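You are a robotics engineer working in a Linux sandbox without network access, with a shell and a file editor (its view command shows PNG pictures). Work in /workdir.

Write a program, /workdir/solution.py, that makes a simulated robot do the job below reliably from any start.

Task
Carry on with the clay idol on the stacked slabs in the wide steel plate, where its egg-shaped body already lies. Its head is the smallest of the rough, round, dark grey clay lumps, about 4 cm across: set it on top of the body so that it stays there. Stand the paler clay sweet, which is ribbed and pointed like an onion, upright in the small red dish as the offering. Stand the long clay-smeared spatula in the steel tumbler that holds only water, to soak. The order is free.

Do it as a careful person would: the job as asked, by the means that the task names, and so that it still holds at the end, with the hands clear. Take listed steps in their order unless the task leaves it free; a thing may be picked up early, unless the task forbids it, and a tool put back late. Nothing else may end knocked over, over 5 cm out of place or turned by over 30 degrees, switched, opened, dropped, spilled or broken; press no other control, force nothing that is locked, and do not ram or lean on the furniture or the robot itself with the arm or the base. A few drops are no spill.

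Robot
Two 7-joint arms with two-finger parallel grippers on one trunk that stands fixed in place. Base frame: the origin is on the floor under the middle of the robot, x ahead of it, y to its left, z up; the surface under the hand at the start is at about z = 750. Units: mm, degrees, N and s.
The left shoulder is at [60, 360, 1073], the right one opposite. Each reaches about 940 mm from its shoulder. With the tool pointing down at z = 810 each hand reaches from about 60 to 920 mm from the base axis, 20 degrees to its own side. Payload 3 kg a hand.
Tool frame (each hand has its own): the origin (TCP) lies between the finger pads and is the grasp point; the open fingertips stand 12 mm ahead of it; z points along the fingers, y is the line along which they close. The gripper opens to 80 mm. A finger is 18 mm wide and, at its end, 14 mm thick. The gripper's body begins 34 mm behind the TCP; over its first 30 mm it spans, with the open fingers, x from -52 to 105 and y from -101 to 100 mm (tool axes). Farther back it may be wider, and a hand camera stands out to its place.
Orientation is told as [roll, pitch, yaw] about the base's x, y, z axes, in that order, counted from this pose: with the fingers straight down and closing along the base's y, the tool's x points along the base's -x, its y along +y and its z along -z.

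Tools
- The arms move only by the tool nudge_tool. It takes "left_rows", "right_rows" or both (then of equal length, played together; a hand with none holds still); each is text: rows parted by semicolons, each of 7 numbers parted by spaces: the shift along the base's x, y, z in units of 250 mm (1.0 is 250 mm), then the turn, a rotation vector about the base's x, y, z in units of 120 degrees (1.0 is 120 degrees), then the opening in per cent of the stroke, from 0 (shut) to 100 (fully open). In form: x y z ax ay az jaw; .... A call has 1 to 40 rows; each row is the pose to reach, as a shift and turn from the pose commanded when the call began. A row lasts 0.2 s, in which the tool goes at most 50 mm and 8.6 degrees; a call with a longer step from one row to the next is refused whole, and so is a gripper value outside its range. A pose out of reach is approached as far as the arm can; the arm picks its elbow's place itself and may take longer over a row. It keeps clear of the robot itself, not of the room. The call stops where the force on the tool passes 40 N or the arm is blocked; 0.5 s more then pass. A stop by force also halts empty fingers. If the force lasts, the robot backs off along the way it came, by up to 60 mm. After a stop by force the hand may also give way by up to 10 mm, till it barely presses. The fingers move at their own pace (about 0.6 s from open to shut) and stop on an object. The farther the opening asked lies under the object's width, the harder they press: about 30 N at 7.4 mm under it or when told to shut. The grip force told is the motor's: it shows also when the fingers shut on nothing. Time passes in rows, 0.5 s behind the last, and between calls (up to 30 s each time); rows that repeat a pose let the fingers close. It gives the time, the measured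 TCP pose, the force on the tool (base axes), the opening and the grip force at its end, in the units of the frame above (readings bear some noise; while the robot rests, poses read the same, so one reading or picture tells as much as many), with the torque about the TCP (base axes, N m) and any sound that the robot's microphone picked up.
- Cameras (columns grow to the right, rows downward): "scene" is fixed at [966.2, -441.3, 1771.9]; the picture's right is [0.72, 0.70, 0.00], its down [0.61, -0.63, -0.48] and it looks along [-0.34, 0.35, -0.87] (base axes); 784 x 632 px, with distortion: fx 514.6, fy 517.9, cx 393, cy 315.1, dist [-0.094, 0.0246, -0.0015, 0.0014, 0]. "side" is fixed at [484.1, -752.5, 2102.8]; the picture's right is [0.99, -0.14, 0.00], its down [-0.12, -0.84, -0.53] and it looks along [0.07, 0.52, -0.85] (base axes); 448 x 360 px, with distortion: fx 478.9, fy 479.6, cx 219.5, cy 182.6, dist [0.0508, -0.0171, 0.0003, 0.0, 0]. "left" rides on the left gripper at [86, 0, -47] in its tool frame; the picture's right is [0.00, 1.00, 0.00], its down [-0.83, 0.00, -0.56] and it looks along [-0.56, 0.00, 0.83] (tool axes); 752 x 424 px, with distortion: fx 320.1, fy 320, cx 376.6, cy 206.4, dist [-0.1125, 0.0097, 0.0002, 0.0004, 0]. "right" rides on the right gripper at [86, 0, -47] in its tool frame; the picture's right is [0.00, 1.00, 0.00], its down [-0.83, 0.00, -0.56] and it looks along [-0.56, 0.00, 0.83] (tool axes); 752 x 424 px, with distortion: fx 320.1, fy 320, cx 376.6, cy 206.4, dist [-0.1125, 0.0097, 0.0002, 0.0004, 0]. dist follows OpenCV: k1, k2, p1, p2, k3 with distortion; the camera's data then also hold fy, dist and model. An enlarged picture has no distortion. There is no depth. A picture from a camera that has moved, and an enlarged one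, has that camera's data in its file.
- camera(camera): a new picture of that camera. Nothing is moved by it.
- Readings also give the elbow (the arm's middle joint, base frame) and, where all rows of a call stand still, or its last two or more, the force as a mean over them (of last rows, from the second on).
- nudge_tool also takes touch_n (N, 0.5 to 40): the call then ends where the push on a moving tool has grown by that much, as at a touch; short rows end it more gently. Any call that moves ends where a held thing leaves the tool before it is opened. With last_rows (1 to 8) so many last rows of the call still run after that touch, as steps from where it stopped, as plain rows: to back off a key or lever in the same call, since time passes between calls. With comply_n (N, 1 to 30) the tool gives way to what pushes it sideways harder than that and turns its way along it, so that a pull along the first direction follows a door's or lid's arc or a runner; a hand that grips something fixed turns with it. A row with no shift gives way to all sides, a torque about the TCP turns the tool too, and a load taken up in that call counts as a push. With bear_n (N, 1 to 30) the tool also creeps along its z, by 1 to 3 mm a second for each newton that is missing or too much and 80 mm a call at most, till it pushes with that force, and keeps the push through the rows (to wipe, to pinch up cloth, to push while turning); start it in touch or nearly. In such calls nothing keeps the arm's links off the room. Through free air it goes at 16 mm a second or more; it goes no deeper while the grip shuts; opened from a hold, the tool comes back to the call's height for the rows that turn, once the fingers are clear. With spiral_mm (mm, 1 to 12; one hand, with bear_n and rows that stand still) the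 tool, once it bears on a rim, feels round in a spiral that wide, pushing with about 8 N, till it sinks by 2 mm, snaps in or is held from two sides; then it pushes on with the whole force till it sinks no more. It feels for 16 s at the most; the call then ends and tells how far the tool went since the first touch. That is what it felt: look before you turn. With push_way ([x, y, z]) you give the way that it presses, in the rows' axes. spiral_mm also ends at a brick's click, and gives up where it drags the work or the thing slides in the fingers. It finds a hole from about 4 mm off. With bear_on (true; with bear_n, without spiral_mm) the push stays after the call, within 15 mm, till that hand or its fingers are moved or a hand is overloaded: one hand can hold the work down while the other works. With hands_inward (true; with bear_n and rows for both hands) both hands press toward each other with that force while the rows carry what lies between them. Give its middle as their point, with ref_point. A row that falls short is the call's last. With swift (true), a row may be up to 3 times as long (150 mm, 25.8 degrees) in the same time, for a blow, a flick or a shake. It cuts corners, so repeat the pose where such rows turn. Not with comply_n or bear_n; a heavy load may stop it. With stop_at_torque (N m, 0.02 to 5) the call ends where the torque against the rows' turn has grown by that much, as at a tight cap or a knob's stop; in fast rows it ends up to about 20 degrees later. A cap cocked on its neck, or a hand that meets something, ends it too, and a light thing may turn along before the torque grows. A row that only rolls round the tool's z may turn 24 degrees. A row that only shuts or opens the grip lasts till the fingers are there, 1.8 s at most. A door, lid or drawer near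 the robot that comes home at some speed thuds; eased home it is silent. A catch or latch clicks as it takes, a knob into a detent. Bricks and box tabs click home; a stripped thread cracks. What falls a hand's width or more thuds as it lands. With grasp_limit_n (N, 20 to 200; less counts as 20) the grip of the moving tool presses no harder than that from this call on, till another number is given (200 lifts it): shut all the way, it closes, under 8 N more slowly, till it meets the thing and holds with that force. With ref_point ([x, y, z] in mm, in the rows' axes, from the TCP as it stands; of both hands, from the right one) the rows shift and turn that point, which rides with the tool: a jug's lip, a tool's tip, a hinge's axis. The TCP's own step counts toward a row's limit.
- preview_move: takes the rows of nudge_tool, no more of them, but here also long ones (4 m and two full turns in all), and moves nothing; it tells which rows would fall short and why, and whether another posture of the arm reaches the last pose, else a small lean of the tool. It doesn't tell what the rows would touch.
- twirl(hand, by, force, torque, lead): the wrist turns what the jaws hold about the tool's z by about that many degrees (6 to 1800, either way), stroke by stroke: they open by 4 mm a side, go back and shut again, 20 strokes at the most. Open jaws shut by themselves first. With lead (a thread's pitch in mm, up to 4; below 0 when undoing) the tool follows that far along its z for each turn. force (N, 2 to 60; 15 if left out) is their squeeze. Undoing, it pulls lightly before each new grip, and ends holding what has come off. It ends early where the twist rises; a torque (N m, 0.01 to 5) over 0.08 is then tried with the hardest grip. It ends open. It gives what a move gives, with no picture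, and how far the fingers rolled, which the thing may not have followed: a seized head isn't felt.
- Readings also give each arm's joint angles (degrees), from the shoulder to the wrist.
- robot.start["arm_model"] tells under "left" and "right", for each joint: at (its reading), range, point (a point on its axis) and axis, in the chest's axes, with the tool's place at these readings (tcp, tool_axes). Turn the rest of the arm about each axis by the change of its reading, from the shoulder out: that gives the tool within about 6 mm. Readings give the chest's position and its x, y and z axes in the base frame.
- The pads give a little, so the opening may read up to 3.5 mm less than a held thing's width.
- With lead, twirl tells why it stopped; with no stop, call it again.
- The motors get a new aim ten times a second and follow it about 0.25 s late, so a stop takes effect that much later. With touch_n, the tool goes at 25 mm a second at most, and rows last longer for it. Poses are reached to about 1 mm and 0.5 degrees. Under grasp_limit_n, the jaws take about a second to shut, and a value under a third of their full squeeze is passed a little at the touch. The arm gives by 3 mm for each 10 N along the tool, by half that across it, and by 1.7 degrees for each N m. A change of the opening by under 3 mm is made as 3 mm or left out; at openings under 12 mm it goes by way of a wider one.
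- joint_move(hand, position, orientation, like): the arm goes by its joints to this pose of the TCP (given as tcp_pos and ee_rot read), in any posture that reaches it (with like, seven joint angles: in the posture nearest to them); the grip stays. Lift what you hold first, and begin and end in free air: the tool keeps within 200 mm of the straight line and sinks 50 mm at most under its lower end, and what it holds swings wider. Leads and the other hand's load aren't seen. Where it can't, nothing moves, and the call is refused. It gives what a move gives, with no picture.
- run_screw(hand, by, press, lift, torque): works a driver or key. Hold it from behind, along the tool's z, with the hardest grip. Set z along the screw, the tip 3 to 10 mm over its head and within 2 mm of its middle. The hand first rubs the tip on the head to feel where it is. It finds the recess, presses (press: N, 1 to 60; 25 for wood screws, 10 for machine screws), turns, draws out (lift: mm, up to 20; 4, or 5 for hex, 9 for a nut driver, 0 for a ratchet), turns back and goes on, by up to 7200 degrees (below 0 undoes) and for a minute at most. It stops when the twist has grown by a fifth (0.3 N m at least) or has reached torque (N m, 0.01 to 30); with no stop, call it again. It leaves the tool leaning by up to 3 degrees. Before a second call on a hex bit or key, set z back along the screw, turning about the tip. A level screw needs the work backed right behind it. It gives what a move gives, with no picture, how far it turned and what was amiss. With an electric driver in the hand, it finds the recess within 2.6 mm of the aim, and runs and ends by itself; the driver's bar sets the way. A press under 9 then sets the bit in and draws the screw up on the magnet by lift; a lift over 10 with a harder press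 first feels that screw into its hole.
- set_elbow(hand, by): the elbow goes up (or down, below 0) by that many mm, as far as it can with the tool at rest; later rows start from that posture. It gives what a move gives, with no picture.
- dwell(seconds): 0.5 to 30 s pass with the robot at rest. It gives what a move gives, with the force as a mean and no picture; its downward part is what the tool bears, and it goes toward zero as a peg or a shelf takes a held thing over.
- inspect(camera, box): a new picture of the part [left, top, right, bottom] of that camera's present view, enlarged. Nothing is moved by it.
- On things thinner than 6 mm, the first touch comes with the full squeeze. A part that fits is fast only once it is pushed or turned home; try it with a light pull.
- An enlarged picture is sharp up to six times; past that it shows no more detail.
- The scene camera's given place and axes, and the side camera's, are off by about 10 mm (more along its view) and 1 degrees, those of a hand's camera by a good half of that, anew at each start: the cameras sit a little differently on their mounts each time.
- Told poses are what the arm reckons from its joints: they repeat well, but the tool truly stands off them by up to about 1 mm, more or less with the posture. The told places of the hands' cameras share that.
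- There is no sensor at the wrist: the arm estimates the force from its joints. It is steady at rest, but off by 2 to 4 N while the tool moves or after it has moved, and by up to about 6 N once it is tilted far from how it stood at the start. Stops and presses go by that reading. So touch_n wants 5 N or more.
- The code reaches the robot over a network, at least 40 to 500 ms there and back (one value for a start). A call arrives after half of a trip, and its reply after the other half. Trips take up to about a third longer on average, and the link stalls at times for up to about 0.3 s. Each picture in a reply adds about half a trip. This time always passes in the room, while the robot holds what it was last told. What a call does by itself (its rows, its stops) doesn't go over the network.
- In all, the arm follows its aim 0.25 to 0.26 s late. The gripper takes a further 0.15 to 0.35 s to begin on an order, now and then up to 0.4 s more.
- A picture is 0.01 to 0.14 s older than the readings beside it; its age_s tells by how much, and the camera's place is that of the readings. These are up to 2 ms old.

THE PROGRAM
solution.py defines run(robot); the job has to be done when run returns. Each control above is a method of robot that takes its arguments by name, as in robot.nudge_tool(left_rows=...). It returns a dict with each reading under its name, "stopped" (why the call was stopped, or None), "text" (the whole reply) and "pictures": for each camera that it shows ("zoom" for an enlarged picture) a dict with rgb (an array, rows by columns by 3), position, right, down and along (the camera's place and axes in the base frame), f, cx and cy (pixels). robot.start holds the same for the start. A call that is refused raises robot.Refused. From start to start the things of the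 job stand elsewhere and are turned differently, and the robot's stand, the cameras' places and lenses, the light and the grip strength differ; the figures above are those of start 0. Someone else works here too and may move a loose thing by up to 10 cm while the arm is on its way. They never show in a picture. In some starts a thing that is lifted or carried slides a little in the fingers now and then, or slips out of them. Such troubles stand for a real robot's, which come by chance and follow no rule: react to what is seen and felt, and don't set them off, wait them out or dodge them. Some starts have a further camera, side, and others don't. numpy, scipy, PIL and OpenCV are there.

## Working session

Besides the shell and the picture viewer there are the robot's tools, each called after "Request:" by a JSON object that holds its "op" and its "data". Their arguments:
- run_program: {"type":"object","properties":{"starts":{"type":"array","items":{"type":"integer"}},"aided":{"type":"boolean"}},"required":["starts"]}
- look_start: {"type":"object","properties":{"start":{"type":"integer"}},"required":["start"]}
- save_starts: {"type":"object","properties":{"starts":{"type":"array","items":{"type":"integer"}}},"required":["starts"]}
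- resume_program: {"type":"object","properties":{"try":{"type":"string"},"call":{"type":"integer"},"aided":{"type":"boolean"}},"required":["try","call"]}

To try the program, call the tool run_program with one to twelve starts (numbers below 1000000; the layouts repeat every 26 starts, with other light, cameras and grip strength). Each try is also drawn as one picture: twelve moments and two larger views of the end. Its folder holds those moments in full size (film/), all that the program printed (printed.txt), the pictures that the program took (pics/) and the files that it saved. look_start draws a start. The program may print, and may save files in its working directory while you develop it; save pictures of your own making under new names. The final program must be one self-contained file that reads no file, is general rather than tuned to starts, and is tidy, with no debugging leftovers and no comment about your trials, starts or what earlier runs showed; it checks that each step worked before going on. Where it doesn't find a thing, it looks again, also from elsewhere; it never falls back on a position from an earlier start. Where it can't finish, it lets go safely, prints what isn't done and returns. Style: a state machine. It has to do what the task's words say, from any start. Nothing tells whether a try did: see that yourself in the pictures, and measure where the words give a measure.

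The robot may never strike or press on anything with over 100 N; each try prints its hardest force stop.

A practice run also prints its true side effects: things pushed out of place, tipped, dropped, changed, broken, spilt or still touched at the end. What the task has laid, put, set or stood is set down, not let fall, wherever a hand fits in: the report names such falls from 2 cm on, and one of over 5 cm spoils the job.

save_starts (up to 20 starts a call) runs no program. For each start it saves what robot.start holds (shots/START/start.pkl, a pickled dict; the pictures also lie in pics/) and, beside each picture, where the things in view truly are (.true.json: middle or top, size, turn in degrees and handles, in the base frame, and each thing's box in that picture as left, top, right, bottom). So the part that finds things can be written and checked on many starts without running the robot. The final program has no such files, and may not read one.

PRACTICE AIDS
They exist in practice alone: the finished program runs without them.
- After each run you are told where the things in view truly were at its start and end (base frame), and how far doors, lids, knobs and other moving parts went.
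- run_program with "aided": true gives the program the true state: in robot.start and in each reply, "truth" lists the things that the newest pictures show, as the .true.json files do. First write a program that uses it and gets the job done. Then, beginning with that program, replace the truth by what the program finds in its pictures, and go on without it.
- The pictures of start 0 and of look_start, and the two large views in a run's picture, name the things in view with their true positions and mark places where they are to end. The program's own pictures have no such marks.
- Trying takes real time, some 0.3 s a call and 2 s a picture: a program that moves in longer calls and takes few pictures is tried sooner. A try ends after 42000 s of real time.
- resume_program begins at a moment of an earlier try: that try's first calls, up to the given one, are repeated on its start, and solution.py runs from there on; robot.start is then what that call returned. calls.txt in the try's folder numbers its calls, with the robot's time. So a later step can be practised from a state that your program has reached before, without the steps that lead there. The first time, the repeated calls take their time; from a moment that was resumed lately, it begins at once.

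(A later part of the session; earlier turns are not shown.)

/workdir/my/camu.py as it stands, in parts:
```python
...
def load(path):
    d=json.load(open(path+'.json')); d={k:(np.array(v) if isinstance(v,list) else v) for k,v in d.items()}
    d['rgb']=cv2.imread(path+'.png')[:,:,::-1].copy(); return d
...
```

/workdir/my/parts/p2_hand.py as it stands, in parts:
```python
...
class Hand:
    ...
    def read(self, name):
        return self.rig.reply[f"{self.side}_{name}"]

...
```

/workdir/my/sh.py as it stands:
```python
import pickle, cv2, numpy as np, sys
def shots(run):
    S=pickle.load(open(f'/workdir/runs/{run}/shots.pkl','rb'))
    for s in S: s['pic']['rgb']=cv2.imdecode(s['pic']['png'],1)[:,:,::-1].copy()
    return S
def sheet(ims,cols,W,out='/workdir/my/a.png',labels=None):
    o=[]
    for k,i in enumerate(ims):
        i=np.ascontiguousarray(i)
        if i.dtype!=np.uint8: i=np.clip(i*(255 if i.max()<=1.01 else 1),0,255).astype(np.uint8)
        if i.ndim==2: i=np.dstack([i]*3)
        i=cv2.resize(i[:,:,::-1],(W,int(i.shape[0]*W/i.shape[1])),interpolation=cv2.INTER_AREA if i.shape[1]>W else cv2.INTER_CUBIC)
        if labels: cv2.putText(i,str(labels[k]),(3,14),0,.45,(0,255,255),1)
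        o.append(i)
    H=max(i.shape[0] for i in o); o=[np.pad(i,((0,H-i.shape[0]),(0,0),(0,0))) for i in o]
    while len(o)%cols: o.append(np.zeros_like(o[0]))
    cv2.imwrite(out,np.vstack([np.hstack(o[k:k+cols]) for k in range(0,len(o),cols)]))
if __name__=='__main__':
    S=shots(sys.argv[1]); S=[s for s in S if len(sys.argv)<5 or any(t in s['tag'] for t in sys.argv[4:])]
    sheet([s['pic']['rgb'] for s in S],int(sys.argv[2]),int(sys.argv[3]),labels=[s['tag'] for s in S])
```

View /workdir/my/a.png

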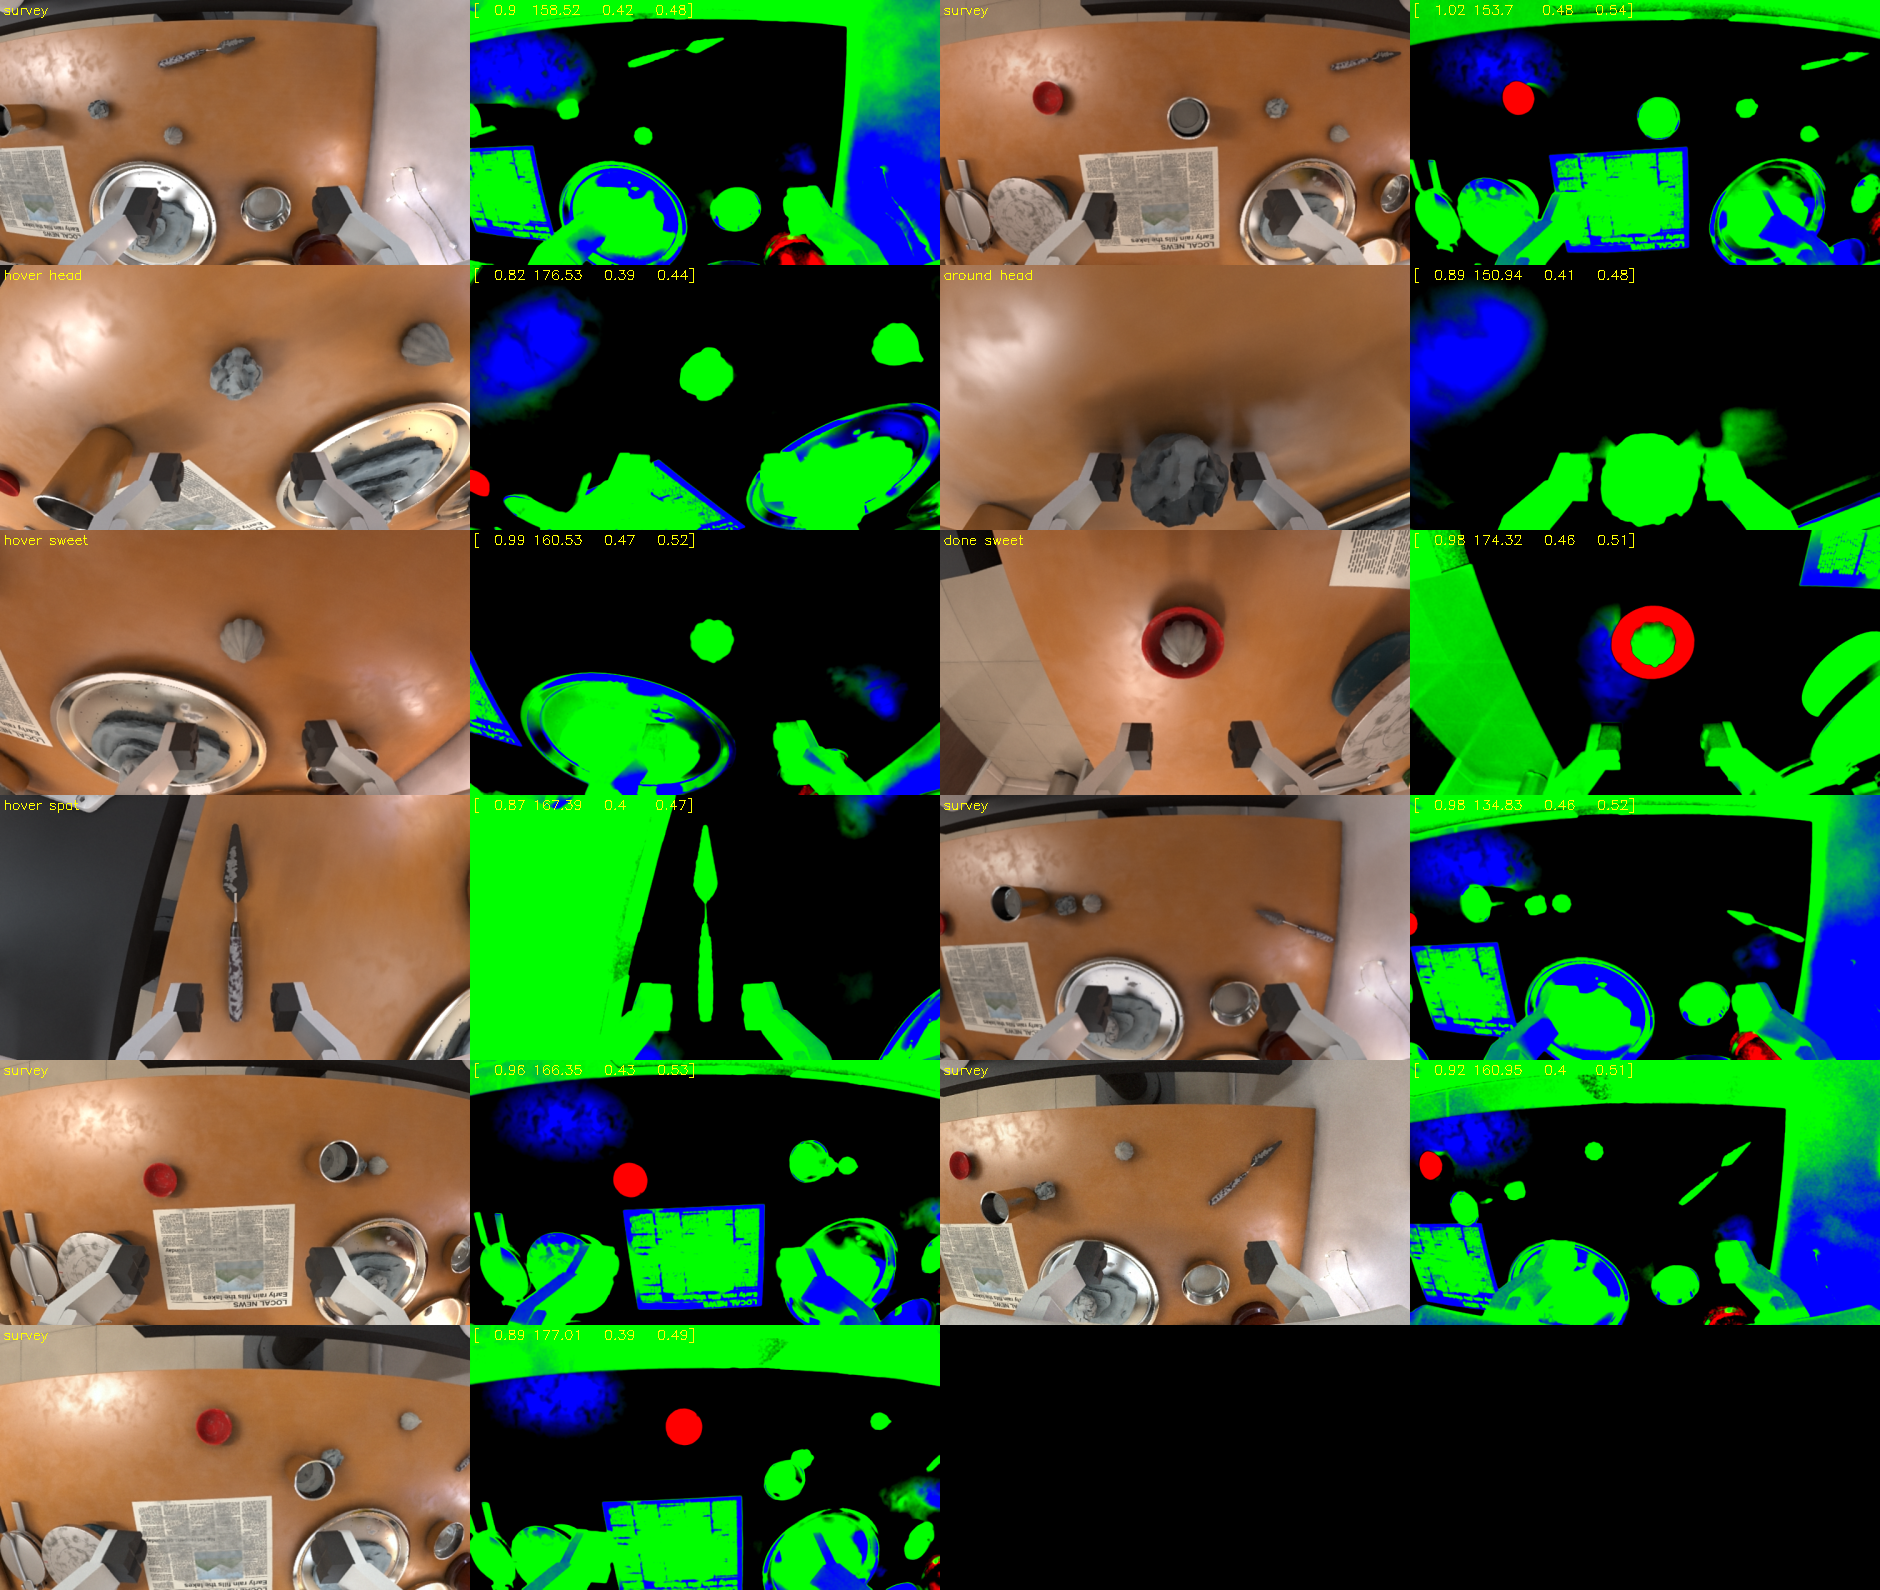

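```bash
cd /workdir; cat > my/t2.py <<'E'
import sys; sys.path.insert(0,'/workdir/my')
from sh import *
from scipy import ndimage
from scipy.optimize import minimize
def pix(p,P):
    d=P-p['position']; x,y,z=d@p['right'],d@p['down'],d@p['along']; x=x/z;y=y/z;k=p.get('dist',np.zeros(5));r2=x*x+y*y;g=1+k[0]*r2+k[1]*r2*r2
    return np.stack([p['cx']+p['f']*(x*g+2*k[2]*x*y+k[3]*(r2+2*x*x)),p['cy']+p.get('fy',p['f'])*(y*g+k[2]*(r2+2*y*y)+2*k[3]*x*y)],-1)
def pts(half,g,off):
    ya,yb,zb=g; I=[];O=[]
    for s in(-1,1):
        for y in np.linspace(3,ya-1.5,5): I.append((8.75,s*(half+y),12-off)); O.append((8.75,s*(half+y),12+off))
        for t in np.linspace(.15,.9,8):
            y=ya+(yb-ya)*t; z=12+(-5.7-12)*t; I.append((8.75,s*(half+y-off*.75),z)); O.append((8.75,s*(half+y+off*.75),z))
    return np.array(I),np.array(O)
def score(S,d,g,off):
    t=0
    for s in S:
        I,O=pts(s['width']/2,g,off); P,A=s['pose']
        v=[ndimage.map_coordinates(s['L'],pix(s['pic'],P+(Q-d)@A.T)[:,::-1].T,order=1) for Q in(I,O)]
        t+=np.mean(v[1]-v[0])
    return t/len(S)
out=[]
for run in('009_start0','009_start4','009_start8'):
  A=shots(run)
  for side in('left','right'):
    S=[s for s in A if s['side']==side and not s['zoom'] and s['tag'] in('survey','hover head','hover sweet','hover spat','look spat','done sweet','final','done0')]
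    if len({round(s['width']) for s in S})<2: continue
    for s in S: s['L']=cv2.GaussianBlur(s['pic']['rgb'][:,:,0].astype(np.float32),(0,0),1)
    g=np.array([10.5,10.5,0.])
    best=max(((score(S[:2],np.array([x,y,z]),g,1.5),x,y,z) for x in range(-12,13,2) for y in range(-10,11,2) for z in range(-12,13,2)))
    x=np.r_[best[1:],g[:2]].astype(float)
    for off in(1.5,.8,.4):
        x=minimize(lambda x:-score(S,x[:3],[*x[3:],0],off),x,method='Nelder-Mead',options=dict(initial_simplex=x+np.vstack([np.zeros(5),np.eye(5)*off]),xatol=.02)).x
    print(run,side,len(S),x.round(2),score(S,x[:3],[*x[3:],0],1).round(1))
    s=S[-1]; im=cv2.resize(s['pic']['rgb'],None,fx=3,fy=3,interpolation=cv2.INTER_CUBIC); P,Ax=s['pose']
    for u in pix(s['pic'],P+(pts(s['width']/2,[*x[3:],0],0)[0]-x[:3])@Ax.T): cv2.circle(im,tuple(np.round(u*3+1).astype(int).tolist()),2,(0,255,0),-1)
    out.append(im[780:1272,400:1900])
sheet(out,1,1200)
E
time python my/t2.py
```

```text
009_start0 left 6 [  5.1    0.62 -10.81   9.24   9.09] 80.4
009_start4 left 6 [-2.52 -1.37 -0.81  8.63  8.58] 86.9
009_start4 right 4 [ 6.27 -8.44 -6.08 10.84 10.9 ] 79.2
009_start8 left 3 [ 5.23 -6.11 -6.81 11.41 11.47] 80.0
009_start8 right 3 [-3.6   4.53 -0.38  9.89  9.8 ] 94.4
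real	0m14.069s
user	0m13.919s
sys	0m0.288s
```

View /workdir/my/a.png

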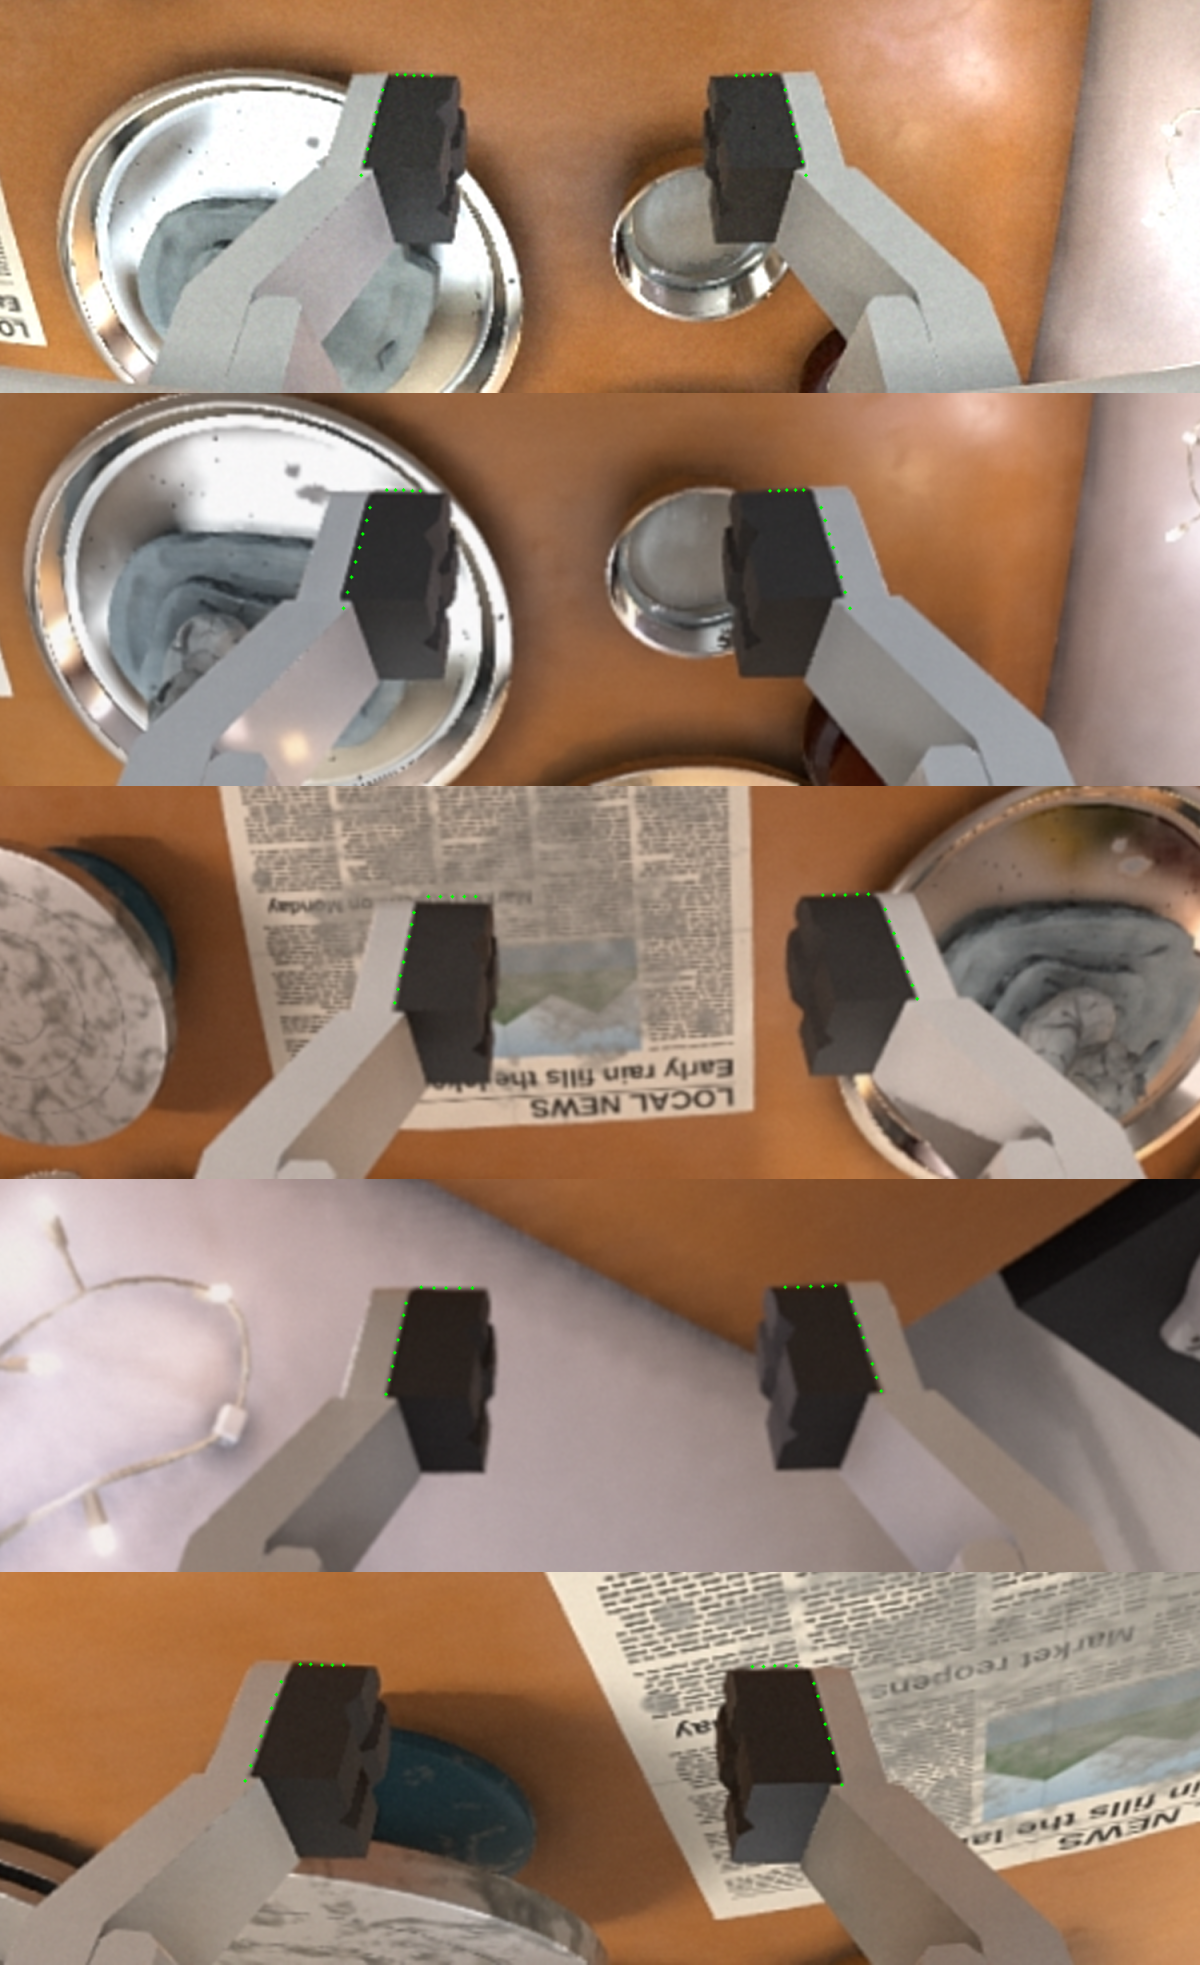

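```bash
cd /workdir; cat > my/t3.py <<'E'
exec(open('/workdir/my/t2.py').read().split('out=[]')[0])
for run,side,d in(('009_start0','left',[5.1,.62,-10.8]),('009_start4','left',[-2.5,-1.4,-.8]),('009_start4','right',[6.3,-8.4,-6.1]),('009_start8','left',[5.2,-6.1,-6.8]),('009_start8','right',[-3.6,4.5,-.4])):
    A=shots(run); print(run,side)
    for s in A:
        if s['side']==side and not s['zoom']:
            L=cv2.GaussianBlur(s['pic']['rgb'][:,:,0].astype(np.float32),(0,0),1); P,Ax=s['pose']; r=[]
            for sg in(-1,1):
                ys=np.arange(5,16,.02); Q=np.array([[(8.75,sg*(s['width']/2+y),z) for z in(0,3,6,9)] for y in ys])
                v=ndimage.map_coordinates(L,pix(s['pic'],P+(Q.reshape(-1,3)-d)@Ax.T)[:,::-1].T,order=1).reshape(-1,4).mean(1)
                r.append(ys[np.argmax(ndimage.gaussian_filter1d(v,10,order=1))])
            print('   ',s['tag'],s['width'],np.round(r,2),np.round(Ax.T@(s['pic']['position']-P),1))
E
python my/t3.py
```

```text
009_start0 left
    survey 80.0 [9.42 9.1 ] [ 84.9  -0.8 -47.8]
    hover head 56.0 [10.64  9.18] [ 86.2  -1.3 -47.2]
    around head 56.0 [10.02  9.38] [ 85.8  -1.  -46.9]
    held head 40.1 [9.94 9.3 ] [ 85.7  -0.9 -47. ]
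    body0 39.8 [ 8.52 11.08] [ 86.3   0.8 -46.7]
    body1 39.8 [ 8.54 11.28] [ 86.6   0.9 -47.4]
    body2 39.8 [ 9.14 10.66] [ 86.6   0.3 -47. ]
    low head 39.8 [ 8.72 10.9 ] [ 86.3   0.7 -46.6]
    done0 58.0 [ 8.76 11.24] [ 86.5   0.8 -46.8]
    done1 58.0 [ 8.14 11.46] [ 86.    1.1 -46.9]
    look spat 36.0 [9.92 8.96] [ 85.2  -1.  -47.3]
    hover spat 36.0 [8.96 9.76] [ 84.9  -0.1 -47.7]
    around spat 36.0 [8.88 9.8 ] [ 84.8  -0.  -47.7]
    grip spat 12.6 [8.82 9.82] [ 84.8   0.1 -47.8]
    held spat 12.6 [8.86 9.68] [ 84.4   0.  -47.7]
    over spat 12.6 [ 8.76 10.22] [ 85.5   0.2 -46.4]
    in spat 12.6 [13.64  9.78] [ 84.9   0.  -46.3]
    low spat 12.6 [13.54 14.6 ] [ 84.9   0.1 -46.4]
    free spat 35.6 [13.38  9.9 ] [ 84.7   0.1 -46.7]
    done spat 35.6 [13.34 10.1 ] [ 85.    0.3 -46.9]
    final 35.6 [9.22 9.32] [ 84.7  -0.5 -47.3]
009_start4 left
    survey 80.0 [8.78 7.38] [ 84.7  -0.  -47.7]
    hover head 56.0 [8.62 8.74] [ 85.2   0.7 -47.3]
    around head 56.0 [8.26 8.86] [ 85.    1.  -47.3]
    held head 40.4 [8.78 9.04] [ 85.4   0.8 -47.4]
    body0 40.4 [8.74 8.66] [ 85.1   0.6 -47. ]
    body1 40.4 [8.32 8.68] [ 84.5   0.8 -47.3]
    body2 40.4 [9.6 8.1] [ 85.4   0.  -47.6]
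    low head 40.4 [8.86 8.6 ] [ 85.1   0.6 -47.1]
    done0 58.0 [8.56 8.5 ] [ 85.    0.7 -47. ]
    done1 58.0 [8.5  8.36] [ 84.8   0.6 -47.5]
    look spat 34.9 [8.64 9.16] [ 85.4   1.  -47.7]
    hover spat 34.9 [8.54 9.72] [ 85.9   1.4 -47.1]
    around spat 34.9 [8.74 9.24] [ 85.6   1.  -47.4]
    grip spat 12.4 [8.96 9.34] [ 85.8   0.9 -47.4]
    held spat 12.4 [9.04 9.34] [ 85.9   0.8 -47.2]
    over spat 12.2 [13.42  9.96] [ 86.1   1.2 -47.7]
    in spat 12.2 [13.44  9.8 ] [ 85.9   1.2 -47.6]
    low spat 12.2 [13.38 14.7 ] [ 85.8   1.2 -47.1]
    free spat 36.2 [13.16  9.58] [ 85.7   1.1 -47.4]
    done spat 36.2 [13.46  9.6 ] [ 86.1   1.  -47.4]
    final 36.2 [9.32 8.26] [ 85.    0.1 -47.4]
009_start4 right
    survey 80.0 [10.92 12.54] [ 85.2   0.5 -48. ]
    hover sweet 56.0 [10.58 13.04] [ 86.9   0.9 -47.1]
    around sweet 56.0 [10.34 12.14] [ 85.8   0.7 -47.6]
    held sweet 36.0 [10.02 11.48] [ 85.9   0.6 -47.4]
    hover dish 34.6 [10.1  11.82] [ 86.6   0.5 -47.6]
    low sweet 34.6 [10.74 10.88] [ 86.2  -0.1 -47.4]
    done sweet 40.6 [10.7  11.42] [ 86.4   0.1 -47.3]
    final 40.6 [10.98 10.82] [ 85.8  -0.2 -47.8]
009_start8 left
    survey 80.0 [12.96 11.4 ] [ 85.4  -1.  -47.5]
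    look spat 36.0 [11.42 11.54] [ 86.8   0.6 -47.4]
    look spat 36.0 [11.44 11.42] [ 86.6   0.2 -47.3]
009_start8 right
    survey 80.0 [9.74 9.92] [ 84.9   0.1 -47.4]
    hover sweet 56.0 [10.46  9.44] [ 85.5  -0.6 -47.1]
    around sweet 56.0 [10.08  9.72] [ 85.4  -0.4 -47.7]
    held sweet 37.0 [10.08  9.52] [ 85.3  -0.5 -47.3]
    hover dish 37.0 [ 9.44 10.18] [ 85.3  -0.  -47.4]
    low sweet 37.0 [ 9.28 10.4 ] [ 85.4   0.3 -47.5]
    done sweet 43.0 [ 9.62 10.  ] [ 85.1  -0.  -47.4]
```

```bash
cd /workdir; cat > my/t3.py <<'E'
exec(open('/workdir/my/t2.py').read().split('out=[]')[0])
from scipy.spatial.transform import Rotation as Rot
import json
a=np.radians(34); MOUNT=np.array([[0,1,0],[-np.cos(a),0,-np.sin(a)],[-np.sin(a),0,np.cos(a)]])
d=pickle.load(open('/workdir/shots/3/start.pkl','rb')); print(d['pictures']['left']['along'],d['pictures']['left']['position']-np.array(d['left_tcp_pos']),d['left_ee_rot'])
def cam(s,x):
    M=MOUNT@Rot.from_rotvec(MOUNT[2]*x[3],degrees=True).as_matrix().T
    return {**s['pic'],'position':np.array([86,0,-47])+x[:3],'right':M[0],'down':M[1],'along':M[2]}
def score(S,x,off):
    t=0
    for s in S:
        I,O=pts(s['width']/2,[x[4],x[4],0],off); c=cam(s,x)
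        v=[ndimage.map_coordinates(s['L'],pix(c,Q)[:,::-1].T,order=1) for Q in(I,O)]; t+=np.mean(v[1]-v[0])
    return t/len(S)
for run,side,d in(('009_start0','left',[5.1,.62,-10.8]),('009_start4','left',[-2.5,-1.4,-.8]),('009_start4','right',[6.3,-8.4,-6.1]),('009_start8','left',[5.2,-6.1,-6.8]),('009_start8','right',[-3.6,4.5,-.4])):
    S=[s for s in shots(run) if s['side']==side and not s['zoom'] and s['tag'] in('survey','hover head','hover sweet','hover spat','look spat','done sweet','final','done0','around head','around sweet','around spat')]
    for s in S: s['L']=cv2.GaussianBlur(s['pic']['rgb'][:,:,0].astype(np.float32),(0,0),1)
    x=np.r_[d,0,9.8]
    for off in(1.5,.8,.4,.4):
        x=minimize(lambda x:-score(S,x,off),x,method='Nelder-Mead',options=dict(initial_simplex=x+np.vstack([np.zeros(5),np.eye(5)*off]),xatol=.02)).x
    print(run,side,x.round(2))
    for s in S:
        r=[]
        for sg in(-1,1):
            ys=np.arange(7,13,.02); Q=np.array([[(8.75,sg*(s['width']/2+y),z) for z in(0,3,6,9)] for y in ys])
            v=ndimage.map_coordinates(s['L'],pix(cam(s,x),Q.reshape(-1,3))[:,::-1].T,order=1).reshape(-1,4).mean(1)
            r.append(ys[np.argmax(ndimage.gaussian_filter1d(v,10,order=1))])
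        print('  ',s['width'],np.round(r,2),end='')
    print()
E
python my/t3.py
```

```text
[ 5.632e-01  2.000e-04 -8.263e-01] [-86.5   0.6  47.3] [0.0, 0.0, 0.0]
009_start0 left [  3.65   0.24 -11.41   0.19   9.24]
   80.0 [9.14 9.2 ]   56.0 [9.22 9.24]   56.0 [9.24 9.26]   58.0 [9.22 9.24]   36.0 [9.3  9.26]   36.0 [9.3  9.28]   36.0 [9.3 9.3]   35.6 [9.3  9.24]
009_start4 left [-2.34 -0.6  -2.46  0.23  9.23]
   80.0 [9.16 9.1 ]   56.0 [9.2  9.22]   56.0 [9.2 9.2]   58.0 [9.22 9.16]   34.9 [9.26 9.26]   34.9 [9.26 9.3 ]   34.9 [9.26 9.28]   36.2 [9.28 9.24]
009_start4 right [ 2.37 -7.57 -3.78  0.81  9.48]
   80.0 [9.52 9.48]   56.0 [9.5  9.46]   56.0 [9.52 9.46]   40.6 [9.38 9.5 ]   40.6 [9.48 9.5 ]
009_start8 left [-0.18 -5.23 -2.67  0.4   9.31]
   80.0 [9.04 9.46]   36.0 [9.4  9.24]   36.0 [9.4  9.26]
009_start8 right [-5.42  4.   -0.32 -0.41  9.39]
   80.0 [9.46 9.36]   56.0 [9.36 9.42]   56.0 [9.28 9.42]   43.0 [9.42 9.5 ]
```

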